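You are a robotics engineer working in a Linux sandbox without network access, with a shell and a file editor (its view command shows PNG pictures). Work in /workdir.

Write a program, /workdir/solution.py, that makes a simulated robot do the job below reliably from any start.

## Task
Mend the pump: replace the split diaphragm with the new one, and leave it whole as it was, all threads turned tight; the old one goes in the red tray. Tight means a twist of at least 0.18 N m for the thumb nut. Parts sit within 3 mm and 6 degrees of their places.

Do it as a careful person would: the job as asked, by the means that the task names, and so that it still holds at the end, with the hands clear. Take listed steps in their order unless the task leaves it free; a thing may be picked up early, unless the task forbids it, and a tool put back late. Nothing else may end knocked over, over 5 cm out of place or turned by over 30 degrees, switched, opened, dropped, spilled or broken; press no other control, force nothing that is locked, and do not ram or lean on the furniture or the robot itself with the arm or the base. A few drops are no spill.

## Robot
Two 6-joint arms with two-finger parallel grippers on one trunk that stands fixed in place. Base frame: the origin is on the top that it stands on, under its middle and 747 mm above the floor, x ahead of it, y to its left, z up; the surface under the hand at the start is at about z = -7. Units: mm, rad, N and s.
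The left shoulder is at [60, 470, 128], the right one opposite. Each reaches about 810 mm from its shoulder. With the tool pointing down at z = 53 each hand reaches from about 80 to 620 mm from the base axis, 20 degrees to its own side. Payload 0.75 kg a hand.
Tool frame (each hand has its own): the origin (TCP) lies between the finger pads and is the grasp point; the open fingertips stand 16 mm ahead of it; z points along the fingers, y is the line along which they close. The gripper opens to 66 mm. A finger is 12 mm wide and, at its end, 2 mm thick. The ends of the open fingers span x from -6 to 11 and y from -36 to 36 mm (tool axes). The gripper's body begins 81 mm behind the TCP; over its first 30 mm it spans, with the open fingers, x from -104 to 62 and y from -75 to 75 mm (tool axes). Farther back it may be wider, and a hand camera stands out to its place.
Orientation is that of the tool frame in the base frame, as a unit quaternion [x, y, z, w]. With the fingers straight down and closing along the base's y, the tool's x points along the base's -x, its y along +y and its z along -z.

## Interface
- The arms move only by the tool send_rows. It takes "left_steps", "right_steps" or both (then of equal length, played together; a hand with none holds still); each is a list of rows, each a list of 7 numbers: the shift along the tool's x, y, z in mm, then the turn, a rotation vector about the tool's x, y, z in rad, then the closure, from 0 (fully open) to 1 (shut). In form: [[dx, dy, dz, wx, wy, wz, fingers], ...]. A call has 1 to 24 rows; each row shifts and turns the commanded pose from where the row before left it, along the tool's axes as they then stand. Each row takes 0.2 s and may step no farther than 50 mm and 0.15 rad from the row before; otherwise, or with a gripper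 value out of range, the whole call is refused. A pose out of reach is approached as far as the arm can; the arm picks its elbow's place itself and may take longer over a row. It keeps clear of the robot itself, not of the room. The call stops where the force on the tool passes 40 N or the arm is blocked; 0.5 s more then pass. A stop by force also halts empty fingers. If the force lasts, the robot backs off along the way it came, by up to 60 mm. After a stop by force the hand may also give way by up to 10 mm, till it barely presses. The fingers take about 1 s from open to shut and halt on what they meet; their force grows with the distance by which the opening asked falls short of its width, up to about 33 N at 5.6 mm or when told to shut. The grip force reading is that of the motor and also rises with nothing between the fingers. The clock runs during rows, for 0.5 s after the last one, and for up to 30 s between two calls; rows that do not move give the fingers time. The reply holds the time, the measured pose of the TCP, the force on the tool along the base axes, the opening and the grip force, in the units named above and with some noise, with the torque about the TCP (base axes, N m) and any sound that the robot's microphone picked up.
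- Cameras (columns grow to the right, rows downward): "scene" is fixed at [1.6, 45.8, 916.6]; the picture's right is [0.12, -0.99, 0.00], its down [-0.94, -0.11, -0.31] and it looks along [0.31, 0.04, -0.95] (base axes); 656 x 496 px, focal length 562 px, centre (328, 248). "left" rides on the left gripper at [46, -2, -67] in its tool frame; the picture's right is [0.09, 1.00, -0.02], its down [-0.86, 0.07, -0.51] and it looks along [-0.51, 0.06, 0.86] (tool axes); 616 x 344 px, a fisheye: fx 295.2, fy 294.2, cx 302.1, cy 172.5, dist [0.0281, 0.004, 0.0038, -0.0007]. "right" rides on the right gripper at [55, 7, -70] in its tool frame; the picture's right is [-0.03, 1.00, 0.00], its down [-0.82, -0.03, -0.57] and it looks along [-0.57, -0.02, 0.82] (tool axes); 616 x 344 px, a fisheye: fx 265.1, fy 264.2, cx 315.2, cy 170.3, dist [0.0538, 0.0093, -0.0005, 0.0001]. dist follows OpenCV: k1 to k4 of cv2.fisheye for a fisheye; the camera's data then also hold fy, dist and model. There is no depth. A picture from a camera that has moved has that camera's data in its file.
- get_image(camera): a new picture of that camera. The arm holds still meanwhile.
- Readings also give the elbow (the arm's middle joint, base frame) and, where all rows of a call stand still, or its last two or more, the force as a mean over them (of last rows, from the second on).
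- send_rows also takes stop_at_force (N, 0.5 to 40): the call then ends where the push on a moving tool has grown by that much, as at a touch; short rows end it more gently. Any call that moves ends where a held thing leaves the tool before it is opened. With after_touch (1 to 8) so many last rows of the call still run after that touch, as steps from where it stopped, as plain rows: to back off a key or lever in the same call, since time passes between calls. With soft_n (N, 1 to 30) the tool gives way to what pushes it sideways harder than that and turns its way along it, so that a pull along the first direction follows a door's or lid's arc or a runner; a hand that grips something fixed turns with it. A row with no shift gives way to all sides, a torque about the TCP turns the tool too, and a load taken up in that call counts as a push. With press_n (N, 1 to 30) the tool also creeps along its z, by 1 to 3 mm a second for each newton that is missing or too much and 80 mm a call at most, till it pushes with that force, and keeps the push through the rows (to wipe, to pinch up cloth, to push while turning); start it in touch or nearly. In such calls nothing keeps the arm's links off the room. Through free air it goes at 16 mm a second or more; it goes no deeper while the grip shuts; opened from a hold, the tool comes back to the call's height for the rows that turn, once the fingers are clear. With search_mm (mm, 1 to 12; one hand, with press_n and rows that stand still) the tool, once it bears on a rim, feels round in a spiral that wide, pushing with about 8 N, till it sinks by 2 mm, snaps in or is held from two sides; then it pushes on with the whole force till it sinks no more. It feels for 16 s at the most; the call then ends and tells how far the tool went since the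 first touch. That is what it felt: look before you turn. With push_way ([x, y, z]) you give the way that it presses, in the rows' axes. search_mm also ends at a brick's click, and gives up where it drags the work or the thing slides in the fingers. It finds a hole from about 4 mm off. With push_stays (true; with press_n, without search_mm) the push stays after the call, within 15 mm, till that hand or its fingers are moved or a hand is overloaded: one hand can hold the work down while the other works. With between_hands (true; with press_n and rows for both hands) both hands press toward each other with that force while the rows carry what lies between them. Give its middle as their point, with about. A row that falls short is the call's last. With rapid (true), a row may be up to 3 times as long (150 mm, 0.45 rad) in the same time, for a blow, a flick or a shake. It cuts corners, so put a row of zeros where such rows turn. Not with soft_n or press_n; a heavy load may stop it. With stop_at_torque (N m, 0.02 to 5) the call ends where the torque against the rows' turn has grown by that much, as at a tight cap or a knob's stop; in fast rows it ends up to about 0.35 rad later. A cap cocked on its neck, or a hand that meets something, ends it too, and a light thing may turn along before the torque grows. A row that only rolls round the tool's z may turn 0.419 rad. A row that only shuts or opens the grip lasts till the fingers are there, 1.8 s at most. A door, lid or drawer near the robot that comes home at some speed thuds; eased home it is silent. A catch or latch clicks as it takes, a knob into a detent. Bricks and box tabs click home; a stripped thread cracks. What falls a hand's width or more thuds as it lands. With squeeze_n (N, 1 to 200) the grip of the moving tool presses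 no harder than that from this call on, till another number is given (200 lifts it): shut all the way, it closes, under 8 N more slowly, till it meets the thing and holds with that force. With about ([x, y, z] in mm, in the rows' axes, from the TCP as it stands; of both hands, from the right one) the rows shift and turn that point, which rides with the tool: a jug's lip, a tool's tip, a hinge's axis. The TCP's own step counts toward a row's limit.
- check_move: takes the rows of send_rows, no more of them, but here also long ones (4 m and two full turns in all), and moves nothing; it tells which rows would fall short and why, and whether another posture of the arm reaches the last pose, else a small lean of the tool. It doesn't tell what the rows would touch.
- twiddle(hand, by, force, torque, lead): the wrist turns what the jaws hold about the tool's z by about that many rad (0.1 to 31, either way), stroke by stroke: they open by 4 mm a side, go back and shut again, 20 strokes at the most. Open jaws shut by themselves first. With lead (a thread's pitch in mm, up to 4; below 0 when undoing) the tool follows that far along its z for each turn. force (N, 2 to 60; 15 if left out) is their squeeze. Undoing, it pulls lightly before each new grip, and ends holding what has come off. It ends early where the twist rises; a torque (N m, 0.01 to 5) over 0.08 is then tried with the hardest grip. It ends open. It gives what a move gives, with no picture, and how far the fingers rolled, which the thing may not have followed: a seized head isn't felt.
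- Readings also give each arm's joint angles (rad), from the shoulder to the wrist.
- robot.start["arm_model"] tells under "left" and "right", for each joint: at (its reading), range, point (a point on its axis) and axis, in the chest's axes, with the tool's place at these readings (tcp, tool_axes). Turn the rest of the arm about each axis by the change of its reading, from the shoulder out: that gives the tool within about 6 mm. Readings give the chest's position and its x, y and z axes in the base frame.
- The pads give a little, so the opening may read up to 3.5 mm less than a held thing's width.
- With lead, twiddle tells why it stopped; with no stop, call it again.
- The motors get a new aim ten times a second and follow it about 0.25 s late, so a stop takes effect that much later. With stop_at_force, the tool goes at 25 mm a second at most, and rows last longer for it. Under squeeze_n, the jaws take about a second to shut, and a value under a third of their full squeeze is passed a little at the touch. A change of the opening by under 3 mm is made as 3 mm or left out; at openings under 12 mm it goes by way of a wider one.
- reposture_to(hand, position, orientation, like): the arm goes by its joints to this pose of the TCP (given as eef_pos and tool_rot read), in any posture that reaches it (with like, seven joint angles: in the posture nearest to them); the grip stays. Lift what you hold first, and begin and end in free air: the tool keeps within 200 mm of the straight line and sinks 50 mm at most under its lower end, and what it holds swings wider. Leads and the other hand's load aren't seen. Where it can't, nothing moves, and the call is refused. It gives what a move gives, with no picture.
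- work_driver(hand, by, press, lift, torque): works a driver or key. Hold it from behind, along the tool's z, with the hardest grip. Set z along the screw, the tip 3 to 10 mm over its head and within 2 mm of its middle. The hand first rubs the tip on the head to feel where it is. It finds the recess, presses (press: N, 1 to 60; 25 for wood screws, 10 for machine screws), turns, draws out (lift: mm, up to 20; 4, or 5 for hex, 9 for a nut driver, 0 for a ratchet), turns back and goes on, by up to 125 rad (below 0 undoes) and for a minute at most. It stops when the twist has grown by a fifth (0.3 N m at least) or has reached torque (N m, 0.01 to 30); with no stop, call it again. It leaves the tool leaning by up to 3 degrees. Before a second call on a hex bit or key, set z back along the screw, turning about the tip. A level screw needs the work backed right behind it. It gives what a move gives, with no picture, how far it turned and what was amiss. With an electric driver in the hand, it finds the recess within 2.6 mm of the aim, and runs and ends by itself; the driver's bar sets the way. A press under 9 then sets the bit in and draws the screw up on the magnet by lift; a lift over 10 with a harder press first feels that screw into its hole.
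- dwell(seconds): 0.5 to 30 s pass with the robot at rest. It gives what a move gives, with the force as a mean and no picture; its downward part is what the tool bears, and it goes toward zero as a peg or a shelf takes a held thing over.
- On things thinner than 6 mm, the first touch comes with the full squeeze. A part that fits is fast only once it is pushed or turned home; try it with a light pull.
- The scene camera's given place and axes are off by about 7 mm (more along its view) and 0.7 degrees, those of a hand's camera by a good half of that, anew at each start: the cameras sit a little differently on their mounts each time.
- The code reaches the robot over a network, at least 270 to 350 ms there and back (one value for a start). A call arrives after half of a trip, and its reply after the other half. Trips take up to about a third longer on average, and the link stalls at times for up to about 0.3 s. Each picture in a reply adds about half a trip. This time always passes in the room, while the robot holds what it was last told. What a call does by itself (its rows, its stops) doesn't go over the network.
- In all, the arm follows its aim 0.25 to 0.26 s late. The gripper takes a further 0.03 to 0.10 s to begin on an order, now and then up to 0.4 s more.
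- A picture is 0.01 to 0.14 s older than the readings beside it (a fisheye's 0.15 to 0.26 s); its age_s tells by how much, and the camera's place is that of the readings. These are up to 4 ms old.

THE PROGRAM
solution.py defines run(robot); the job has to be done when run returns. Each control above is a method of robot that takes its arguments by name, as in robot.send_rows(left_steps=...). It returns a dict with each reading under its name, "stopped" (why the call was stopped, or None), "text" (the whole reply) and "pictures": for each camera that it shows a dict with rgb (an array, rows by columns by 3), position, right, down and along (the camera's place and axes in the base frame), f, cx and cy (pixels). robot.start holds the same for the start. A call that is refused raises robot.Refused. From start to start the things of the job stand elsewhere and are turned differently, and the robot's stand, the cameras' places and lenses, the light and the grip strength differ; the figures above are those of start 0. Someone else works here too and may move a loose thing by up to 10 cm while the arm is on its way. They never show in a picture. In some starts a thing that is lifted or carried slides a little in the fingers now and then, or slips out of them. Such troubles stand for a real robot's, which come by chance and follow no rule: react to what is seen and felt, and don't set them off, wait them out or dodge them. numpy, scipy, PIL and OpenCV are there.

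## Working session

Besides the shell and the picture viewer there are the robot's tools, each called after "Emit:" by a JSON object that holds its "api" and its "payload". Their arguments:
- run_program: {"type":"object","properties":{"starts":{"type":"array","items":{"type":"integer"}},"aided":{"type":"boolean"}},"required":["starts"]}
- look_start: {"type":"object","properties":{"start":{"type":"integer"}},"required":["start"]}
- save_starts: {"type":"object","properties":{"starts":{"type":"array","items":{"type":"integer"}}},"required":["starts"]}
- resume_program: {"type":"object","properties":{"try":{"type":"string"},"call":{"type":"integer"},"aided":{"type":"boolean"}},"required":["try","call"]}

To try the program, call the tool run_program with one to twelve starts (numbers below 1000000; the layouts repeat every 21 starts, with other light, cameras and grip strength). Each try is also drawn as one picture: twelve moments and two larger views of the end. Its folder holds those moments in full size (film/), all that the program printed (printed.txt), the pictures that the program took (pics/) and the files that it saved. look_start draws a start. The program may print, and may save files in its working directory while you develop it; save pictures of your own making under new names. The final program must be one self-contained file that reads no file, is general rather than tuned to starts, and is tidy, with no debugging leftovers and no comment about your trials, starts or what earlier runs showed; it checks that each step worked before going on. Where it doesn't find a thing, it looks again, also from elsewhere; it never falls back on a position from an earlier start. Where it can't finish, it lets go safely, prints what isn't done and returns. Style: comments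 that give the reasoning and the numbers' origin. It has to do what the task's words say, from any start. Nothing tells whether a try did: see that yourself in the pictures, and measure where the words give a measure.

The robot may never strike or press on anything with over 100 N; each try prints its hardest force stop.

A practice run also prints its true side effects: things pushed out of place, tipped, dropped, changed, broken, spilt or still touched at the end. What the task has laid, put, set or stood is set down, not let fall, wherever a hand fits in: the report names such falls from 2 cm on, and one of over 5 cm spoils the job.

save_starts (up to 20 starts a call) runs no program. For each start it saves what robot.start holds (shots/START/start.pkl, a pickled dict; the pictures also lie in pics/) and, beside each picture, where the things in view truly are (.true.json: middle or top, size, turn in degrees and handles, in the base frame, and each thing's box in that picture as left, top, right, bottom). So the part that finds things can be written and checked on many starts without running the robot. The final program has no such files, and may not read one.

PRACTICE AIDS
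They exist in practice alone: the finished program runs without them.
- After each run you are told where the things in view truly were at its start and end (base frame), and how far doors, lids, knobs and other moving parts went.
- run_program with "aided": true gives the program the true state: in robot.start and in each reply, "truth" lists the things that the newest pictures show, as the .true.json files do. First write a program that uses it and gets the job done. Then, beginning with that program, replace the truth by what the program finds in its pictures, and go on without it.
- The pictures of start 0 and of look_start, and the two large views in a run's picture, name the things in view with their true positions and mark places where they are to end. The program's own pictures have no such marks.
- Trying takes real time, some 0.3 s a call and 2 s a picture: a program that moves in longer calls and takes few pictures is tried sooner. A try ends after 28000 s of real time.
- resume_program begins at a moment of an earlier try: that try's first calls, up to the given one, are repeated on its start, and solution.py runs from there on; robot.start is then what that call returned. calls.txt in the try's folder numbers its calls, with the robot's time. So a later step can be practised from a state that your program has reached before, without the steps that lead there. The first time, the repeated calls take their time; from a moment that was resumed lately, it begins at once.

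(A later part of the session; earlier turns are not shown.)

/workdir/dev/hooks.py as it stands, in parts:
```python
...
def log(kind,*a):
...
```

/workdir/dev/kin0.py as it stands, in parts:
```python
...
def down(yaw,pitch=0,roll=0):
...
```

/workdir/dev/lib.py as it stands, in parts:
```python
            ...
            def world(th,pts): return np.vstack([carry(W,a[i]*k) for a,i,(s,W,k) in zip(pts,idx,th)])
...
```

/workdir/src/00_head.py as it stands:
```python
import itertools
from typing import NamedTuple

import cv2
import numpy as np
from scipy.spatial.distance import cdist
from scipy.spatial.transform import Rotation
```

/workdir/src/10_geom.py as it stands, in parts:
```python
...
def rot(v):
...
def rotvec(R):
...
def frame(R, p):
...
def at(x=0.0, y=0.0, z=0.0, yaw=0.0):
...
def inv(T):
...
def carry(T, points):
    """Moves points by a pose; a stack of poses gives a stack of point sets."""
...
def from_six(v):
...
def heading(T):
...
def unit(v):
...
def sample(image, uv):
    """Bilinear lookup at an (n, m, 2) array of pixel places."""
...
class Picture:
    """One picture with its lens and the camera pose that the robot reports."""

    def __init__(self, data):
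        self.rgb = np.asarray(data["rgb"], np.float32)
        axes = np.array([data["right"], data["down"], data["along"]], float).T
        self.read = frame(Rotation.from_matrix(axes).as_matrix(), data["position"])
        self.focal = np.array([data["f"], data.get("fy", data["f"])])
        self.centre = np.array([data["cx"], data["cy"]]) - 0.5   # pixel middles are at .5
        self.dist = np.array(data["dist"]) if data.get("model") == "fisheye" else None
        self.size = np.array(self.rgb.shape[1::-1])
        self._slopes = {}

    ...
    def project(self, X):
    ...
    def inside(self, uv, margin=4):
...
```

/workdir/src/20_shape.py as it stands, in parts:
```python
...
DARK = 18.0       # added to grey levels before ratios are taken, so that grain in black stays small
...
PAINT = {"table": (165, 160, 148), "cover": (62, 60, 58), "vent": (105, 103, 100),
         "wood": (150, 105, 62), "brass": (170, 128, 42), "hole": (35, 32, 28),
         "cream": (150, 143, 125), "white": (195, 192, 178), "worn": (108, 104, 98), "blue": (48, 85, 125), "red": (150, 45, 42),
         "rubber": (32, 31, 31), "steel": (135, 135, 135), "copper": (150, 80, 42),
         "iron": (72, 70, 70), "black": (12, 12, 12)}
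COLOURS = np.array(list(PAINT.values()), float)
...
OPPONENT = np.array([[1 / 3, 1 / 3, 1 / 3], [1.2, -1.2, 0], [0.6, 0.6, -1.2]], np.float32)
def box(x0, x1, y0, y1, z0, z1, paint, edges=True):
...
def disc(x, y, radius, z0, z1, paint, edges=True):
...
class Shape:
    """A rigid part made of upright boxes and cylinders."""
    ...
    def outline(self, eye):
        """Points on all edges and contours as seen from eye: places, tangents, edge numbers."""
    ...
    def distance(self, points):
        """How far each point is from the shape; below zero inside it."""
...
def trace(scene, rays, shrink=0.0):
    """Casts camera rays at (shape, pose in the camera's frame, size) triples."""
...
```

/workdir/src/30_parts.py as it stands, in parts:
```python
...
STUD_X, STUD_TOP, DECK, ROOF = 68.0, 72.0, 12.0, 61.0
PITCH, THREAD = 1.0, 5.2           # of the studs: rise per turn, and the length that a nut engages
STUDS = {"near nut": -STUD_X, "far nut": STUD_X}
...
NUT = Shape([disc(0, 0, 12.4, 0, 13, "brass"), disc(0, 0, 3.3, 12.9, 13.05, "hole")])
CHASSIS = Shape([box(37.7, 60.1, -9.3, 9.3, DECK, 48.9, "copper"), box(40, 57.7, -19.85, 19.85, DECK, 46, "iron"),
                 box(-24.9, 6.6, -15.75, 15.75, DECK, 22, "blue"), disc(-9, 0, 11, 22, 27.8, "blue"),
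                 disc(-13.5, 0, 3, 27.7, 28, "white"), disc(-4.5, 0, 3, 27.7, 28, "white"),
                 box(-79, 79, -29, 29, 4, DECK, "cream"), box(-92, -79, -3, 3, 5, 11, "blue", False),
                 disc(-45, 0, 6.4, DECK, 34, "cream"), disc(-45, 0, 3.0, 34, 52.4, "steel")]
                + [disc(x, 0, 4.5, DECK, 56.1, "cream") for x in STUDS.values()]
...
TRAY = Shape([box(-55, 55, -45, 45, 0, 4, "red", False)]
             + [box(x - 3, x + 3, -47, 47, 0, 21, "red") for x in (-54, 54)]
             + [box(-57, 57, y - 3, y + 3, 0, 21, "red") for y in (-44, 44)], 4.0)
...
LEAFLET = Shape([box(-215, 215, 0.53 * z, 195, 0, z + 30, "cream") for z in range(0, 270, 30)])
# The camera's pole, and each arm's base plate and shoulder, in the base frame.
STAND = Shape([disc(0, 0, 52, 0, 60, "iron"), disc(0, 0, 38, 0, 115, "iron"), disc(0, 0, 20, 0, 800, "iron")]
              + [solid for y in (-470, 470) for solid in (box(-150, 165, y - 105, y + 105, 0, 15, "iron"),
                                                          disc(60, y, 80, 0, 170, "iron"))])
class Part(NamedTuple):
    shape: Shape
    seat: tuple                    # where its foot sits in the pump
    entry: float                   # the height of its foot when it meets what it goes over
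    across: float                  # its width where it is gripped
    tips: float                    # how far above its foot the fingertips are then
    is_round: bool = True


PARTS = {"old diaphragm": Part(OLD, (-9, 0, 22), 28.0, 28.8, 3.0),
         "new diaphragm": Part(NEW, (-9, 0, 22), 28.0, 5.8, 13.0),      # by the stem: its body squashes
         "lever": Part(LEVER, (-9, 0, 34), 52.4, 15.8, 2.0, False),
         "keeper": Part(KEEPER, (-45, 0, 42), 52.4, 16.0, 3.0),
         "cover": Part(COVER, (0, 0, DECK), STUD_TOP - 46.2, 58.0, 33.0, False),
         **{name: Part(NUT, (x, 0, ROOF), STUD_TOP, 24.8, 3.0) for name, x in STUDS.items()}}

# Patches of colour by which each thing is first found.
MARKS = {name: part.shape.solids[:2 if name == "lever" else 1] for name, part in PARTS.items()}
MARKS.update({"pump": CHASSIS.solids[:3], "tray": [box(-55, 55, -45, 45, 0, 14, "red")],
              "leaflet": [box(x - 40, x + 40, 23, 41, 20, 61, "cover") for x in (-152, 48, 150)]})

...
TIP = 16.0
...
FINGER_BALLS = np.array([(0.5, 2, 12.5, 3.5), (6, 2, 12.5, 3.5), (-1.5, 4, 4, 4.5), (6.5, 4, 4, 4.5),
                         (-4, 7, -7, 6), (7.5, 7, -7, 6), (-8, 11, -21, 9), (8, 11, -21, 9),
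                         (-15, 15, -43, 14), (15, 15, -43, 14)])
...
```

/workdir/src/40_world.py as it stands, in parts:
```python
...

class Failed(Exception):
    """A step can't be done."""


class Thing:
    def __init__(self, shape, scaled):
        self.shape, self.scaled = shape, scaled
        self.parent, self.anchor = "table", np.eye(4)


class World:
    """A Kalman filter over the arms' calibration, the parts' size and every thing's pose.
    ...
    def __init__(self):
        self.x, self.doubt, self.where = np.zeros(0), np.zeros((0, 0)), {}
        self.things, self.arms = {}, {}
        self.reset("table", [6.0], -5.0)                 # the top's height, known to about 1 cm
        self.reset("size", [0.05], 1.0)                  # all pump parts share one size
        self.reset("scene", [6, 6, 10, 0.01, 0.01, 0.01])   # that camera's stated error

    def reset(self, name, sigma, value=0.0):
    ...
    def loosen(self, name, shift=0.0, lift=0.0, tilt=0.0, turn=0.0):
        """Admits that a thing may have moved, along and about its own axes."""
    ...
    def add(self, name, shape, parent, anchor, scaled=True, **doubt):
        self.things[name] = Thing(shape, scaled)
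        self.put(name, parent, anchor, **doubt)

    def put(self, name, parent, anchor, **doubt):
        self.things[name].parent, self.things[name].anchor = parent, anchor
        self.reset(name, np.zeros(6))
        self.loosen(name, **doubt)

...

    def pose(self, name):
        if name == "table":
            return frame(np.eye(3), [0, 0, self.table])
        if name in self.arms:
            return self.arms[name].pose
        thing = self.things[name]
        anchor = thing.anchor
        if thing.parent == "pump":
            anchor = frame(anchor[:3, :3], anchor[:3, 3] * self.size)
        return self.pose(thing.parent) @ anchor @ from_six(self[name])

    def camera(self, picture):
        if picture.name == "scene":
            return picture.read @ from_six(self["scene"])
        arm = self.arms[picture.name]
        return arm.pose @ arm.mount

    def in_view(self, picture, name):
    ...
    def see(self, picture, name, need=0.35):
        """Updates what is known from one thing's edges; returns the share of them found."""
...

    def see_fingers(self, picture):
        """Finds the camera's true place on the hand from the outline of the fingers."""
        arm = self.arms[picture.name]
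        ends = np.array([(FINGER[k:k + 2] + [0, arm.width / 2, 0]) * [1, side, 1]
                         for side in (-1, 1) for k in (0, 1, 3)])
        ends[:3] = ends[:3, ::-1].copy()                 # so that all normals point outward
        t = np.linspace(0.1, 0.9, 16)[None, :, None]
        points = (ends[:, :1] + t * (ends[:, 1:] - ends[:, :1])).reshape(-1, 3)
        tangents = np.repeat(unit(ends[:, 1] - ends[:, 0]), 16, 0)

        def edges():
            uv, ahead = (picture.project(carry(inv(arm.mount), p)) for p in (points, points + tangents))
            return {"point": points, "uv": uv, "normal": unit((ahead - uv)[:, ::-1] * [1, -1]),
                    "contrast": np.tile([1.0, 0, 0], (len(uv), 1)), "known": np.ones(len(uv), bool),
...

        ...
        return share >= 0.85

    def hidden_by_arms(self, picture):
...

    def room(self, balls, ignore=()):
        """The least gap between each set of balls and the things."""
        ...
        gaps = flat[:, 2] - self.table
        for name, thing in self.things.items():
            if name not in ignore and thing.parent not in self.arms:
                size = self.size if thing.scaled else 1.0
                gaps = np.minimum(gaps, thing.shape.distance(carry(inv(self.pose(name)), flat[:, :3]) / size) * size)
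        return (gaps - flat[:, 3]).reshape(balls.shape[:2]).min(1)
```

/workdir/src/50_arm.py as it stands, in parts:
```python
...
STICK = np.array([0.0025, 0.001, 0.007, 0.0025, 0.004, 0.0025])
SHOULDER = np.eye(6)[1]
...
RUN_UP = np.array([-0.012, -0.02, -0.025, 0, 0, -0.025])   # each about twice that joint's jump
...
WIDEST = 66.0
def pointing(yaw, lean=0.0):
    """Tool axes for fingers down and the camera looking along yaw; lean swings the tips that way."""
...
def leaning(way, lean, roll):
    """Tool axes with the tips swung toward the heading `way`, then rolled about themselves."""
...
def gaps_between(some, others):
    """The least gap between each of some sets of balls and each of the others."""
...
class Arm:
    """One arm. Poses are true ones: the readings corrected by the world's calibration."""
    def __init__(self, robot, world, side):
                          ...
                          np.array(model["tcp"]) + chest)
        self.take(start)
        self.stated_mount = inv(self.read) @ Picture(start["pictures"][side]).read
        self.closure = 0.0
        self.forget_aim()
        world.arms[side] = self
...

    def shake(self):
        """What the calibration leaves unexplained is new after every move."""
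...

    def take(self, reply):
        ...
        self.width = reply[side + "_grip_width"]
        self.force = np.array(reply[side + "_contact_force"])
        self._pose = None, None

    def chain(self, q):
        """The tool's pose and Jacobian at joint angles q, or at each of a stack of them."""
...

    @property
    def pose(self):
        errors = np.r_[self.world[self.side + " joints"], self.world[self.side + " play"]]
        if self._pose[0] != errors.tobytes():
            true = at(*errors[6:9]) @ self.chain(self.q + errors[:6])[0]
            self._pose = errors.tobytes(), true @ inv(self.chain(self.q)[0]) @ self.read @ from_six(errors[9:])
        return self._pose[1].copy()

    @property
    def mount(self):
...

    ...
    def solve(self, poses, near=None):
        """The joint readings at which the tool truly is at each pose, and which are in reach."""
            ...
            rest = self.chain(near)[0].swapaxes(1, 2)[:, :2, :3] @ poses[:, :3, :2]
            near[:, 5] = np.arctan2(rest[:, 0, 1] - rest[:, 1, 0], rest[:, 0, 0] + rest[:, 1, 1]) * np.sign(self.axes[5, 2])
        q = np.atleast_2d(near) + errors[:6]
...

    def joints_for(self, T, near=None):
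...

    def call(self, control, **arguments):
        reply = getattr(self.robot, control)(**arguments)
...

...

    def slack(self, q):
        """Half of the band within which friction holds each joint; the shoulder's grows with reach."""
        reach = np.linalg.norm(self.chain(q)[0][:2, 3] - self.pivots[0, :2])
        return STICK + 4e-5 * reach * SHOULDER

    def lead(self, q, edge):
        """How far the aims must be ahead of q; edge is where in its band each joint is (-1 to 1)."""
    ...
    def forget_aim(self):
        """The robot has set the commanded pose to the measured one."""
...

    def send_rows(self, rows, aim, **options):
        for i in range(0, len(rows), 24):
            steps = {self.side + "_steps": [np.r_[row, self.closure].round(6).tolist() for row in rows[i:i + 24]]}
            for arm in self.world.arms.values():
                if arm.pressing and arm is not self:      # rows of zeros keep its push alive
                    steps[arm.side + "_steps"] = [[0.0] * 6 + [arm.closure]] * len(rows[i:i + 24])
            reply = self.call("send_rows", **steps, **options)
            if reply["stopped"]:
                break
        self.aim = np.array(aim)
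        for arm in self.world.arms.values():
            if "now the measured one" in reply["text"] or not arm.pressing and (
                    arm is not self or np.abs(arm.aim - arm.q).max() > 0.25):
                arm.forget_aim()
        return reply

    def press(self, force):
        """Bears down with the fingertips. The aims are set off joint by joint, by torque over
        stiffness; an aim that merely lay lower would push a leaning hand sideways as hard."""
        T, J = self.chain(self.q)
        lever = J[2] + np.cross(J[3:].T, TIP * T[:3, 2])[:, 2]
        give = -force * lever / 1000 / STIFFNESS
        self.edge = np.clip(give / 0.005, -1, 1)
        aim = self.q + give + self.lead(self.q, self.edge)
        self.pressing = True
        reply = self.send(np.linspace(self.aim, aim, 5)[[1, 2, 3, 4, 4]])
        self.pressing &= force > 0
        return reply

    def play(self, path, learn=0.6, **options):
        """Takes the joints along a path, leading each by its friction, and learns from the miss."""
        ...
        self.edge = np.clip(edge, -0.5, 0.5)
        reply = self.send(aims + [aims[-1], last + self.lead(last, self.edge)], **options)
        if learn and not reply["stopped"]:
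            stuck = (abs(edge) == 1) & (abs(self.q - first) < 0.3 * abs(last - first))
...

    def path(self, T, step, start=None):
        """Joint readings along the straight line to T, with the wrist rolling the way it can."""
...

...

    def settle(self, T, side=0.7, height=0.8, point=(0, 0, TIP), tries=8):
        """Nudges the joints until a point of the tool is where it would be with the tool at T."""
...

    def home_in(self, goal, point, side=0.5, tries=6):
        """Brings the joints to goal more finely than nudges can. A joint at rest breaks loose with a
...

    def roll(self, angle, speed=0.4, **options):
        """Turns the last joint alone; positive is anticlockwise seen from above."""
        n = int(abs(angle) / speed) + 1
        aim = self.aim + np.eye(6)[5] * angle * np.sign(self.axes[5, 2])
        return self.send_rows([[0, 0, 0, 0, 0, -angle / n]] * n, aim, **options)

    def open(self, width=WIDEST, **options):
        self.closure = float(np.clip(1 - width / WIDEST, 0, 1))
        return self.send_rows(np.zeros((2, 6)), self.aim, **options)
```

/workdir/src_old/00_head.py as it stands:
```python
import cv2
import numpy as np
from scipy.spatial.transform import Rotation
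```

View /workdir/view/a.jpg

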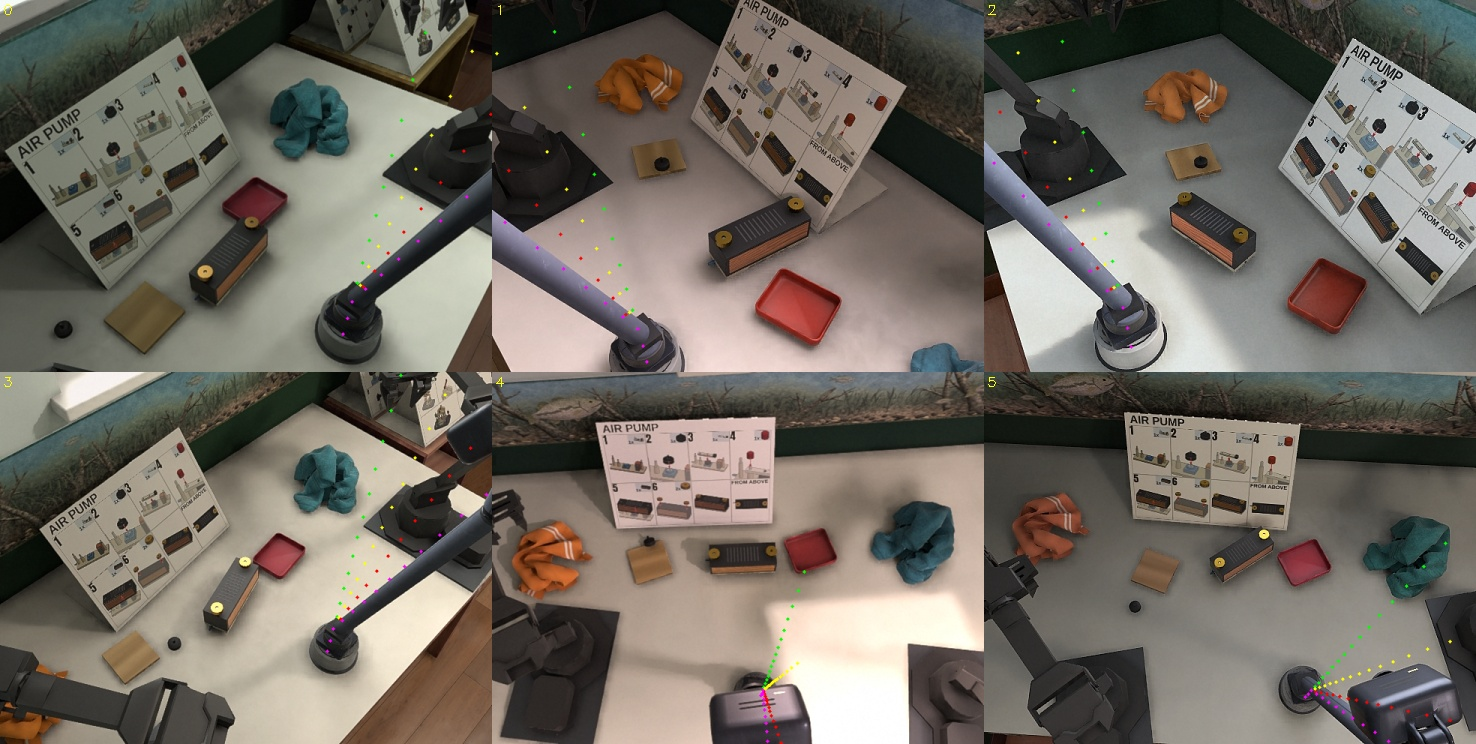

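```bash
cd /workdir && python3 - <<'E'
s=open('src/30_parts.py').read()
s=s.replace('''# The camera's pole, and each arm's base plate and shoulder, in the base frame.
STAND = Shape([disc(0, 0, 52, 0, 60, "iron"), disc(0, 0, 38, 0, 115, "iron"), disc(0, 0, 20, 0, 800, "iron")]
''','''# The robot's pole, which leans back, and each arm's base plate and shoulder, in the base frame.
STAND = Shape([disc(0, 0, 52, 0, 60, "iron"), disc(0, 0, 38, 0, 115, "iron")]
              + [disc(15 - 0.3 * z, 0, 32, z, z + 100, "iron") for z in range(100, 600, 100)]
''')
s=s.replace('''    is_round: bool = True

''','''    holes: tuple = (0,)            # where along its x it goes over pins; round parts have one

''')
s=s.replace('52.4, 15.8, 2.0, False)','52.4, 15.8, 2.0, (-36, 0))').replace('58.0, 33.0, False)','58.0, 33.0, (-STUD_X, STUD_X))')
s=s.replace('''MARKS = {name: part.shape.solids[:2 if name == "lever" else 1] for name, part in PARTS.items()}
MARKS.update({"pump": CHASSIS.solids[:3], "tray": [box(-55, 55, -45, 45, 0, 14, "red")],
''','''MARKS = {name: part.shape.solids[[0, 2, 3] if name == "lever" else [0]] for name, part in PARTS.items()}
MARKS.update({"pump": CHASSIS.solids[:3], "tray": [box(-55, 55, -45, 45, 0, 14, "red")],
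''')
open('src/30_parts.py','w').write(s)

s=open('src/10_geom.py').read()
s=s.replace('''    def __init__(self, data):
        self.rgb''','''    def __init__(self, reply, name):
        data, self.name = reply["pictures"][name], name
        self.rgb''')
open('src/10_geom.py','w').write(s)

s=open('src/40_world.py').read()
s=s.replace('''class Thing:
    def __init__(self, shape, scaled):
        self.shape, self.scaled = shape, scaled
        self.parent, self.anchor = "table", np.eye(4)
''','''class Thing(NamedTuple):
    shape: Shape
    scaled: bool                   # whether it shares the pump's size
    parent: str
    anchor: np.ndarray
''')
s=s.replace('''        self.reset("scene", [6, 6, 10, 0.01, 0.01, 0.01])   # that camera's stated error
''','''        self.scene_error = np.zeros(2)                   # the shift that sets that camera right

    def remember(self):
        return self.x.copy(), self.doubt.copy(), dict(self.things)

    def recall(self, memory):
        self.x, self.doubt, self.things = (item.copy() for item in memory)
''')
s=s.replace('''        self.things[name] = Thing(shape, scaled)
''','''        self.things[name] = Thing(shape, scaled, parent, anchor)
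''')
s=s.replace('''        self.things[name].parent, self.things[name].anchor = parent, anchor
''','''        self.things[name] = self.things[name]._replace(parent=parent, anchor=anchor)
''')
s=s.replace('''    def pose(self, name):
        if name == "table":''','''    def on(self, parent):
        """All that rides with a parent, directly or not."""
        names = [name for name, thing in self.things.items() if thing.parent == parent]
        return names + [rider for name in names for rider in self.on(name)]

    def scale(self, name):
        return self.size if self.things[name].scaled else 1.0

    def pose(self, name):
        if name == "table":''')
s=s.replace('''            return picture.read @ from_six(self["scene"])
        arm = self.arms[picture.name]
        return arm.pose @ arm.mount
''','''            return at(*self.scene_error) @ picture.read
        arm = self.arms[picture.name]
        return arm.corrected(picture.q, picture.read @ inv(arm.stated_mount)) @ arm.mount
''')
s=s.replace('''        thing = self.things[name]
        return thing.shape, inv(self.camera(picture)) @ self.pose(name), self.size if thing.scaled else 1.0
''','''        return self.things[name].shape, inv(self.camera(picture)) @ self.pose(name), self.scale(name)
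''')
s=s.replace('''    def see_fingers(self, picture):''','''    def see_whole(self, picture, name):
        """As see, but a closed pump is seen by its cover, after its nuts: the vents look all alike."""
        if "cover" not in self.on(name):
            return self.see(picture, name)
        for nut in STUDS:
            if nut in self.on(name):
                self.see(picture, nut, 0.5)
        return self.see(picture, "cover")

    def see_fingers(self, picture):''')
s=s.replace('''        for name, thing in self.things.items():
            if name not in ignore and thing.parent not in self.arms:
                size = self.size if thing.scaled else 1.0
                gaps = np.minimum(gaps, thing.shape.distance(carry(inv(self.pose(name)), flat[:, :3]) / size) * size)
''','''        for name in set(self.on("table")) - set(ignore):
            points = carry(inv(self.pose(name)), flat[:, :3]) / self.scale(name)
            gaps = np.minimum(gaps, self.things[name].shape.distance(points) * self.scale(name))
''')
open('src/40_world.py','w').write(s)

s=open('src/50_arm.py').read()
s=s.replace('Picture(start["pictures"][side]).read','Picture(start, side).read')
s=s.replace('''        self.closure = 0.0
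''','''        self.closure, self._correction = 0.0, (None, None)
''')
s=s.replace('''        self.force = np.array(reply[side + "_contact_force"])
        self._pose = None, None
''','''        self.force = np.array(reply[side + "_contact_force"])  #DEV
        self.twist = reply[side + "_wrist_torque"][2]
''')
a=s.index('    @property\n    def pose(self):'); b=s.index('    @property\n    def mount')
s=s[:a]+'''    def corrected(self, q, read):
        """Where the tool truly is when the joints read q and the tool's pose reads `read`."""
        errors = self.world[self.side + " joints"]
        key = errors.tobytes() + q.tobytes()
        if self._correction[0] != key:
            true, nominal = self.chain(np.array([q + errors[:6], q]))[0]
            self._correction = key, at(*errors[6:]) @ true @ inv(nominal)
        return self._correction[1] @ read @ from_six(self.world[self.side + " play"])

    @property
    def pose(self):
        return self.corrected(self.q, self.read)

'''+s[b:]
a=s.index('    def call(self'); b=s.index('    def slack(')
s=s[:a]+'''    def radius(self, point):
        """How far out from the shoulder a point is."""
        return np.linalg.norm(point[..., :2] - self.pivots[0, :2], axis=-1)

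    def look(self):
        picture = Picture(self.robot.get_image(camera=self.side), self.side)
        picture.q, self.read = self.q, picture.read @ inv(self.stated_mount)
        log("picture", picture)  #DEV
        return picture

'''+s[b:]
s=s.replace('''        reach = np.linalg.norm(self.chain(q)[0][:2, 3] - self.pivots[0, :2])
        return STICK + 4e-5 * reach * SHOULDER
''','''        return STICK + 4e-5 * self.radius(self.chain(q)[0][:3, 3]) * SHOULDER
''')
a=s.index('    def send_rows(self'); b=s.index('    def press(')
s=s[:a]+'''    def send_rows(self, rows, aim, **options):
        """Plays rows. A stop that was not asked for, or the loss of the load, fails the step."""
        for i in range(0, len(rows), 24):
            steps = {self.side + "_steps": [np.r_[row, self.closure].round(6).tolist() for row in rows[i:i + 24]]}
            if self.other.pressing:                       # rows of zeros keep its push alive
                steps[self.other.side + "_steps"] = [[0.0] * 6 + [self.other.closure]] * len(rows[i:i + 24])
            reply = self.robot.send_rows(**steps, **options)
            self.heard += " ".join(line for line in reply["text"].splitlines() if "heard" in line)
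            self.take(reply)
            self.other.take(reply)
            self.shake()
            log("call", self, dict(steps, **options), reply)  #DEV
            if reply["stopped"]:
                break
        self.aim = np.array(aim)
        for arm in (self, self.other):
            if "now the measured one" in reply["text"] or not arm.pressing and (
                    arm is not self or np.abs(arm.aim - arm.q).max() > 0.25):
                arm.forget_aim()
        if self.load and self.closure == 1 and (self.width < 2 or "left the tool" in (reply["stopped"] or "")):
            name, T = self.load, self.world.pose(self.load)
            self.world.put(name, "table", at(*T[:2, 3], 0, heading(T)))
            raise Failed(f"the {name} slipped out of the fingers")
        if reply["stopped"] and not options:
            raise Failed(f"the {self.side} arm was stopped: {reply['stopped']}")
        return reply

'''+s[b:]
s=s.replace('''    def shake(self):''','''    @property
    def other(self):
        return self.world.arms["right" if self.side == "left" else "left"]

    @property
    def load(self):
        return next(iter(self.world.on(self.side)), None)

    def shake(self):''')
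s=s.replace('self.closure, self._correction = 0.0, (None, None)','self.closure, self.heard, self._correction = 0.0, "", (None, None)')
a=s.index('    def path(self'); b=s.index('    def settle(')
s=s[:a]+'''    def route(self, poses, step):
        """Joint readings along a way through the poses that swings round the shoulder."""
        path, first = [self.q], self.pose
        for T in poses:
            ends, goal = np.array([first, T])[:, :3, 3], self.joints_for(T)
            n = int(max(np.linalg.norm(ends[1] - ends[0]) / step, np.abs(goal - path[-1])[3:].max() / 0.13)) + 1
            bearing, radius, z = np.linspace(*np.c_[self.bearing(ends), self.radius(ends), ends[:, 2]], n + 1)[1:].T
            between = np.linspace(path[-1], goal, n + 1)[1:]
            stops = self.chain(between + self.world[self.side + " joints"][:6])[0]
            stops[:, :3, 3] = np.c_[self.pivots[0, :2] + radius[:, None] * np.c_[np.cos(bearing), np.sin(bearing)], z]
            exact, ok = self.solve(stops, between)
            path += [*np.where((ok & (abs(exact - between)[:, 5] < 1.5))[:, None], exact, between), goal]
            first = T
        return path[1:-1]                                 # each corner is there twice, so it isn't cut

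    def move(self, *poses, step=25.0, **options):
        """A move through the poses; the end is right to within a millimetre or two."""
        return self.play(self.route(poses, step), **options)

    def downward(self, q):
        """The turn of the shoulder that lowers the tool by 1 mm."""
        return SHOULDER / -self.chain(q)[1][2, 1]

    def sink(self, depth):
        """Lowers the tool by the shoulder alone, so that no other joint jumps; returns how far it went."""
        height = self.pose[2, 3]
        self.play([self.q + part * depth * self.downward(self.q) for part in (0.3, 0.6, 1)], learn=0)
        return height - self.pose[2, 3]

    def touch_down(self, most):
        """Sinks until something bears the tool or its load."""
        gone = 0.0
        while gone < most:
            step = self.sink(4.5)
            if step < 2:
                return True
            gone += step
        return False

'''+s[b:]
a=s.index('    def home_in(self'); b=s.index('    def roll(')
s=s[:a]+'''    def is_at(self, goal, points, side):
        miss = np.subtract(*carry(self.chain(np.array([self.q, goal]))[0], points))
        log("gap", -miss.ravel())  #DEV
        return np.hypot(miss[:, 0], miss[:, 1]).max() < side and abs(miss[:, 2].mean()) < 1.3

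    def home_in(self, goal, points, side, tries):
        """Brings the joints to goal more finely than nudges can. A joint at rest breaks loose with a
        jump worth 2 mm, so all take the same run-up from above, until its end has been learnt."""
        T, J = self.chain(goal)
        J = J[:3] + np.cross(J[3:].T, T[:3, :3] @ points.mean(0)).T
        away = RUN_UP.copy()
        away[3:5] = np.linalg.solve(J[:2, 3:5], -J[:2] @ away)
        for _ in range(tries):
            self.play([goal + part * away for part in (0.5, 1, 1, 0.65, 0.3, 0)], learn=0.4)
            if self.is_at(goal, points, side):
                break

'''+s[b:]
s=s.replace('''    def open(self, width=WIDEST, **options):''','''    def open(self, width=WIDEST):''').replace('''np.zeros((2, 6)), self.aim, **options)''','''np.zeros((2, 6)), self.aim)''')
s=s.replace('def play(self, path, learn=0.6, **options):','def play(self, path, learn=0.6):').replace('self.lead(last, self.edge)], **options)','self.lead(last, self.edge)])').replace('if learn and not reply["stopped"]:','if learn:')
open('src/50_arm.py','w').write(s)
E
cat > src/45_search.py <<'E'

# ---------------------------------------------------------------- finding things by their colours

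CELL = 2.0                                                  # mm, of maps of the table


def grid(low, high):
    return np.stack(np.meshgrid(*(np.arange(a, b, CELL) for a, b in zip(low, high)), indexing="ij"), -1)


GROUND = grid((-40, -420), (620, 660))                      # all that the hands can reach


def tint_of(rgb):
    """Brightness and colour relative to the table's."""
    return np.log((rgb + DARK) / (np.array(PAINT["table"]) + DARK)) @ OPPONENT.T


class Plan:
    """A picture laid out as a map of the table, less what the arms and known things hide."""

    def __init__(self, world, picture, ignore=()):
        self.world, self.picture, self.view = world, picture, inv(world.camera(picture))
        uv = np.stack(np.meshgrid(*(np.arange(1.5, n, 4) for n in picture.size)), -1)
        pixels = uv.reshape(-1, 2)
        rays = picture.rays(pixels)
        depth = trace([world.in_view(picture, name) for name in world.things if name not in ignore], rays)[0]
        depth = np.minimum(depth, 3000) * (picture.inside(pixels) & ~world.hidden_by_arms(picture)(pixels, 2000 * rays))
        self.depth = cv2.resize(depth.reshape(uv.shape[:2]).astype(np.float32), tuple(picture.size),
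                                interpolation=cv2.INTER_NEAREST)
        # Most of the ground between the arms is bare table, which gives the light's colour.
        colours, seen = self.flat(picture.rgb, GROUND)
        seen &= (GROUND[..., 0] < 450) & (abs(GROUND[..., 1] - 80) < 420)
        colours = colours[seen] if seen.any() else picture.rgb.reshape(-1, 3)
        table = np.median(colours[colours.sum(1) >= np.percentile(colours.sum(1), 25)], 0) + 1
        self.tint = tint_of(cv2.GaussianBlur(picture.rgb, (0, 0), 0.8) * PAINT["table"] / table).astype(np.float32)

    def flat(self, image, places, height=0.0):
        """An image's values at places so high over the table, and whether the camera sees them."""
        X = carry(self.view, np.dstack([places, np.full(places.shape[:2], self.world.table + height)]))
        uv = np.clip(self.picture.project(X), -9, 999)
        return sample(image, uv), sample(self.depth, uv) > np.linalg.norm(X, axis=2) + 12

    def evidence(self, mark, places):
        """Two maps: how much each place looks like a mark's paint, and how little like its surroundings."""
        tint, seen = self.flat(self.tint, places, mark[6])
        wanted = tint_of(COLOURS[int(mark[7])])
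        weights = np.array([0.5 if np.hypot(*wanted[1:]) > 0.3 else 1.0, 1, 1])   # a colour outlasts glare
        along = np.maximum(tint * weights @ unit(wanted * weights), 0)
        purity = along / (np.linalg.norm(tint * weights, axis=2) + 1e-6)
        like = np.minimum(along / np.linalg.norm(wanted * weights) / 0.8, 1) * purity ** 4
        gaudy = np.clip(np.linalg.norm(tint[..., 1:], axis=2) - 0.6, 0, 0.5)       # dark folds of a cloth
        return like * seen, np.where(seen, np.maximum(like, gaudy), 0.5)

    def search(self, marks, headings, centre, radius):
        """The likeliest poses for a thing: each mark's paint inside it, and none in a ring round it."""
        cells = int(max(np.hypot(abs(m[1]) + m[3], abs(m[2]) + m[4]) + 45 for m in marks) / CELL)
        places = grid(*np.clip([np.add(centre, way * (radius + CELL * cells)) for way in (-1, 1)],
                               GROUND[0, 0], GROUND[-1, -1]))
        around = CELL * np.mgrid[-cells:cells + 1, -cells:cells + 1, :1].reshape(3, -1).T
        scores = np.zeros((len(headings),) + places.shape[:2], np.float32)
        for mark in marks:
            like, unlike = np.float32(self.evidence(mark, places))
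            side = 3 + 0.5 * (mark[6] - mark[5])             # seen at a slant, its side shows too
            for score, yaw in zip(scores, headings):
                out = Shape([[*mark[:5], -999, 999, 0, 0]]).distance(carry(at(yaw=-yaw), around))
                for image, area in ((like, out < 0), (-unlike, (out > side) & (out < side + 6))):
                    score += cv2.filter2D(image, -1, area.reshape(2 * cells + 1, -1) / area.sum()) / len(marks)
        best = scores.max(0) * (np.linalg.norm(places - centre, axis=2) < radius)
        for _ in range(3):
            cell = np.unravel_index(best.argmax(), best.shape)
            if best[cell] < 0.2:
                return
            yaw = headings[scores[:, cell[0], cell[1]].argmax()]
            log("search", best[cell], places[cell], np.degrees(yaw))  #DEV
            yield at(*places[cell], 0, yaw)
            best[np.linalg.norm(places - places[cell], axis=2) < 25] = 0

    def cluttered(self):
        """Where the ground is seen not to be bare table, and where it is seen at all."""
        tint, seen = self.flat(self.tint, GROUND)
        return seen & ((np.linalg.norm(tint[..., 1:], axis=2) > 0.22) | (tint[..., 0] < -0.7)), seen

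E
grep -h "see " runs/02[0-9]*/out.txt | sed -E 's/^[0-9]+ +see //; s/ \|u.*//' | awk '{v=$NF; $NF=""; n[$0]++; a[$0]=a[$0]" "v} END{for(k in n) print k, a[k]}' | python3 -c "
import sys,re,numpy as np
for l in sys.stdin:
    v=np.array(re.findall(r'\d\.\d\d',l),float); print(l.split('  ')[0],len(v),np.percentile(v,[3,10,50,90]).round(2))"; grep -h -o "heard[^]]*" runs/0*/out.txt | sort | uniq -c; grep -h -o "[a-z ,']*left the tool[^[]*" runs/0*/out.txt | sort | uniq -c
```

```text
cover 125 [0.   0.05 0.83 0.98]
pump 80 [0.   0.   0.54 0.7 ]
keeper 25 [0.54 0.78 0.95 1.  ]
new 46 [0.19 0.43 0.78 0.94]
lever 37 [0.64 0.71 0.8  0.88]
nut a 33 [0.12 0.14 0.64 0.68]
old 5 [0.31 0.35 0.76 0.98]
      4 heard: pop'
      2 heard: snap'
      2  the held thing left the tool; the commanded pose is now the measured one 
      2  the held thing left the tool; the commanded pose is now the measured one']
      2  the held thing left the tool; the commanded pose is now the measured one'] 
```

```bash
cd /workdir && python3 - <<'E'
s=open('src/40_world.py').read()
a=s.index('    def room(self')
s=s[:a]+'''    def distance(self, points, names):
        """How far each point is from the nearest of some things."""
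        gaps = np.full(len(points), np.inf)
        for name in names:
            local = carry(inv(self.pose(name)), points) / self.scale(name)
            gaps = np.minimum(gaps, self.things[name].shape.distance(local) * self.scale(name))
        return gaps

    def room(self, balls, ignore=()):
        """The least gap between each set of balls and the table with all that stands on it."""
        flat = balls.reshape(-1, 4)
        gaps = np.minimum(flat[:, 2] - self.table, self.distance(flat[:, :3], set(self.on("table")) - set(ignore)))
        return (gaps - flat[:, 3]).reshape(balls.shape[:2]).min(1)

    def in_pump(self, name):
        """Where a part's foot is in the pump, at size 1."""
        return (inv(self.pose("pump")) @ self.pose(name))[:3, 3] / self.size

    def candidates(self, picture, name, centre, radius):
        """Where its colours suggest that a thing lies on the table."""
        marks, turns = MARKS[name], np.radians(np.arange(-180, 180, 4))
        if name == "cover" or "cover" in self.on(name):
            turns = turns[abs(turns) < np.pi / 2]        # it looks the same either way round
            if name == "pump":
                marks = [box(-80, 80, -29, 29, DECK, ROOF, "cover")] + [
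                    disc(x, 0, 12.4, ROOF, ROOF + 13, "brass") for nut, x in STUDS.items() if nut in self.on(name)]
        elif name in ("tray", "leaflet"):
            turns = turns[abs(turns) < (np.pi / 2 if name == "tray" else 0.7)]
        elif PARTS[name].is_round:
            turns = np.zeros(1)
        plan = Plan(self, picture, [name] + self.on(name))
        return plan.search(marks, heading(self.pose(name)) + turns, centre, radius)

    def lay(self, name, T, shift):
        """Takes a thing to lie on the table at T, give or take shift."""
        spare = name == "new diaphragm"                  # it may lie on its board, which is 8 mm thick
        turn = 0 if name in PARTS and PARTS[name].is_round else min(0.07, 0.02 * shift)
        self.put(name, "table", at(*T[:2, 3], 3 * spare, heading(T)), shift=shift, turn=turn,
                 lift=5 if spare else 0.5 * (name != "pump"))

    def recognise(self, picture, name, near=None, shift=4.0, enough=0.55):
        """Finds a thing that lies on the table: where it was, close by, or where it has been put."""
        before, was = self.remember(), self.pose(name)

        def guesses():
            yield from (None, was)
            yield from self.candidates(picture, name, (was if near is None else near)[:2, 3], MOVED)

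        best, kept = 0.35, before
        for rank, guess in enumerate(guesses()):
            if guess is not None:
                self.lay(name, guess, shift)
            share = self.see_whole(picture, name) - 0.04 * min(rank, 1)
            if share > best:
                best, kept = share, self.remember()
            self.recall(before)
            if best > enough:
                break
        self.recall(kept)
        return kept is not before

'''
s=s.replace('''class Failed(Exception):''','''MOVED = 130.0                      # someone may move a thing by 100 mm; the rest is for doubt


class Failed(Exception):''')
open('src/40_world.py','w').write(s)
s=open('src/30_parts.py').read()
s=s.replace('''round parts have one

''','''round parts have one

    @property
    def is_round(self):
        return len(self.holes) == 1

''')
s=s.replace('''         **{name: Part(NUT''','''         "pump": Part(CHASSIS, (0, 0, 0), 0.0, 58.0, DECK + 25.0, (-STUD_X, STUD_X)),   # by its cover
         **{name: Part(NUT''')
open('src/30_parts.py','w').write(s)
s=open('src/50_arm.py').read()
s=s.replace('''        aim = self.aim + np.eye(6)[5] * angle * np.sign(self.axes[5, 2])
        return self.send_rows([[0, 0, 0, 0, 0, -angle / n]] * n, aim, **options)''','''        return self.send_rows([[0, 0, 0, 0, 0, -angle / n]] * n, self.aim + angle * self.rolling, **options)''')
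s=s.replace('''        self.take(start)
''','''        self.rolling = np.eye(6)[5] * np.sign(self.axes[5, 2])
        self.take(start)
''')
s=s.replace("rest[:, 0, 0] + rest[:, 1, 1]) * np.sign(self.axes[5, 2])","rest[:, 0, 0] + rest[:, 1, 1]) * self.rolling[5]")
open('src/50_arm.py','w').write(s)
E
cat > src/60_hand.py <<'E'

# ---------------------------------------------------------------- getting about and handling things

MARGIN = 12.0                      # kept from everything on the way: moves end up to 5 mm off
PLAY = 16.0                        # how much wider than a part the fingers open


def turned(T, turns):
    return np.array([T @ at(yaw=turn) for turn in turns])


class Hand(Arm):
    """An arm that keeps clear of things, looks for them, picks them up and sets them down."""

    def clearance(self, q, ignore=()):
        """The room round the hand and its load at each of a stack of joint readings."""
        balls = self.balls(q)
        for name in self.world.on(self.side):
            rim = self.world.things[name].shape.outline([0, 999, 0])[0][::5] * self.world.size
            rim = carry(self.pose @ inv(self.chain(self.q)[0]) @ self.chain(q)[0] @ self.grip(name), rim)
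            balls = np.hstack([balls, np.pad(rim, ((0, 0), (0, 0), (0, 1)))])
        return np.minimum(self.world.room(balls, ignore), gaps_between(balls, self.other.balls(self.other.q))[:, 0])

    def room_to_work(self, poses, width, ignore):
        """For each working pose: its joints, the balls swept in coming and going, and the room left."""
        q, ok = self.solve(poses)
        balls, room = [], np.full(len(q), np.inf)
        for stage in (poses, poses @ at(z=-25), at(z=20) @ poses):
            joints, reached = self.solve(stage, q)
            ok &= reached
            balls.append(self.balls(joints, width))
            # The fingers work close to things, and what lies just under their tips is no obstacle.
            fingers, body = np.split(balls[-1], [2 * len(FINGER_BALLS)], axis=1)
            room = np.min([room, self.world.room(fingers + [0, 0, 5, 0], ignore), self.world.room(body) - 10], 0)
        return q, np.hstack(balls), np.where(ok, room, -np.inf)

    def rate(self, poses, width, ignore):
        """How good each working pose is: enough room, upright, and the wrist not rolled far."""
        q, _, room = self.room_to_work(poses, width, ignore)
        return np.where(room > 1, np.minimum(room, 5) - 0.3 * q[:, 5] ** 2 - 40 * (1 + poses[:, 2, 2]), -np.inf)

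    def within_reach(self, T):
        """T, with the tips swung outward as far as it takes for the arm to reach it."""
        axis = rot([0, 0, self.bearing(T[:3, 3])]) @ [0, -1, 0]
        poses = np.array([frame(rot(lean * axis) @ T[:3, :3], T[:3, 3]) for lean in np.arange(0, 0.9, 0.08)])
        return poses[self.solve(poses)[1].argmax()]

    def go(self, T):
        """Travels to T, no higher than need be, so that a load that slips has not far to fall."""
        enough = min(MARGIN, *self.clearance(np.array([self.q, self.joints_for(T)]))) - 1.5
        for rise in (-np.inf, 0, 20, 45, 80, 130):
            top = max(self.pose[2, 3], T[2, 3]) + rise
            via = [self.within_reach(at(z=top - end[2, 3]) @ end) for end in (self.pose, T) if top > end[2, 3]]
            if self.solve(via + [T])[1].all():
                path = self.route(via + [T], 25 if self.load else 40)
                if self.clearance(np.linspace([self.q] + path[:-1], path, 4)[1:].reshape(-1, 6)).min() > enough:
                    return self.play(path)
        if self.other.pressing or self.other.is_resting or np.allclose(T, self.resting):
            raise Failed(f"the {self.side} hand finds no clear way")
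        self.other.rest()
        return self.go(T)

    @property
    def resting(self):
        """Off to the side and high up, where the arm hides nothing from the scene camera."""
        side = np.sign(self.pivots[0, 1])
        return frame(pointing(0.5 * side), [260, 580 * side, 230])

    @property
    def is_resting(self):
        return np.linalg.norm((self.pose - self.resting)[:3, 3]) < 40

    def rest(self):
        if not self.is_resting:
            self.go(self.resting)

    def fold_away(self):
        """To rest while nothing is known of the room: in toward the shoulder first, then round."""
        goal = self.joints_for(self.resting)
        folded = np.r_[self.q[0], goal[1:]]
        self.play([*np.linspace(self.q, folded, 7)[1:], *np.linspace(folded, goal, 13)[1:]])

    def views(self, point, distances, slant=0.75):
        """Pictures of a point: from the handiest place, then each from a place unlike the others."""
        asides = (-0.9, 0.9) if self.load else (0,)       # a load hides the middle of the picture
        tools = [(leaning(self.bearing(point) + way, lean, roll), unit(np.array([-0.3, aside, 0.95])))
                 for way in np.radians(np.arange(0, 360, 45)) for lean in (0.1, 0.3, 0.55, 0.8)
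                 for roll in np.arange(-np.pi, 3, np.pi / 8) for aside in asides]
        tools = [(R, R @ sight) for R, sight in tools if -(R @ sight)[2] > np.cos(slant)]
        weights, been = np.array([0, 0, 0, 2.5, 2.5, 1]), []
        for distance in distances:
            poses = np.array([frame(R, point - R @ self.mount[:3, 3] - distance * sight) for R, sight in tools])
            q, ok = self.solve(poses)
            ok &= poses[:, 2, 3] > self.world.table + 95  # over what isn't known yet, such as a cloth
            if ok.any():
                ok[ok] = self.clearance(q[ok]) > 2 * MARGIN
            if ok.any():
                apart = cdist(q * weights, np.array(been or [self.q]) * weights).min(1)
                merit = (np.minimum(apart, 1.6) if been else -0.2 * apart) - 3 * (1 + poses[:, 2, 2])
                self.go(poses[np.where(ok, merit, -np.inf).argmax()])
                been.append(self.q)
                yield self.look()

    def watch(self, name):
        """Looks at a thing, or at the pump if it is part of that; fails if it has been moved."""
        name = "pump" if name in self.world.on("pump") else name
        picture, was = self.look(), self.world.pose(name)
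        if self.load:
            self.check_load(picture)
        if not self.world.recognise(picture, name):
            self.world.lost.add(name)
            raise Failed(f"the {name} is not where it was")
        change = inv(was) @ self.world.pose(name)
        if np.hypot(*change[:2, 3]) > 20 or abs(heading(change)) > 0.2:
            raise Failed(f"the {name} has moved")
        return picture

    def grip(self, name):
        return inv(self.pose) @ self.world.pose(name)

    def opening_for(self, name):
        return min(WIDEST, PARTS[name].across * self.world.size + PLAY)

    def reach_for(self, name, grasp, width):
        """Comes in along the fingers to a pose given in a thing's frame, looking on the way."""
        def target(back):
            return self.within_reach(self.world.pose(name) @ grasp @ at(z=-back))

        self.open(width)
        self.go(target(70))
        self.watch(name)
        self.move(target(22), step=12)
        self.watch(name)
        self.move(target(0), step=6)
        self.settle(target(0), side=1.2)

    def pinch(self, name):
        self.open(0)
        if name in self.world.on("pump"):
            self.world.loosen("pump", shift=1.5, turn=0.015)
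        # The pads give by up to 3.5 mm.
        if not -4.5 < self.width - PARTS[name].across * self.world.size < 3:
            raise Failed(f"the fingers have missed the {name}")

    def take_hold(self, name, grasp):
        """Shuts on a part, and tells how it will sit in the hand: the pads centre and square it."""
        grip, planned = self.grip(name), inv(grasp)[:3, :3]
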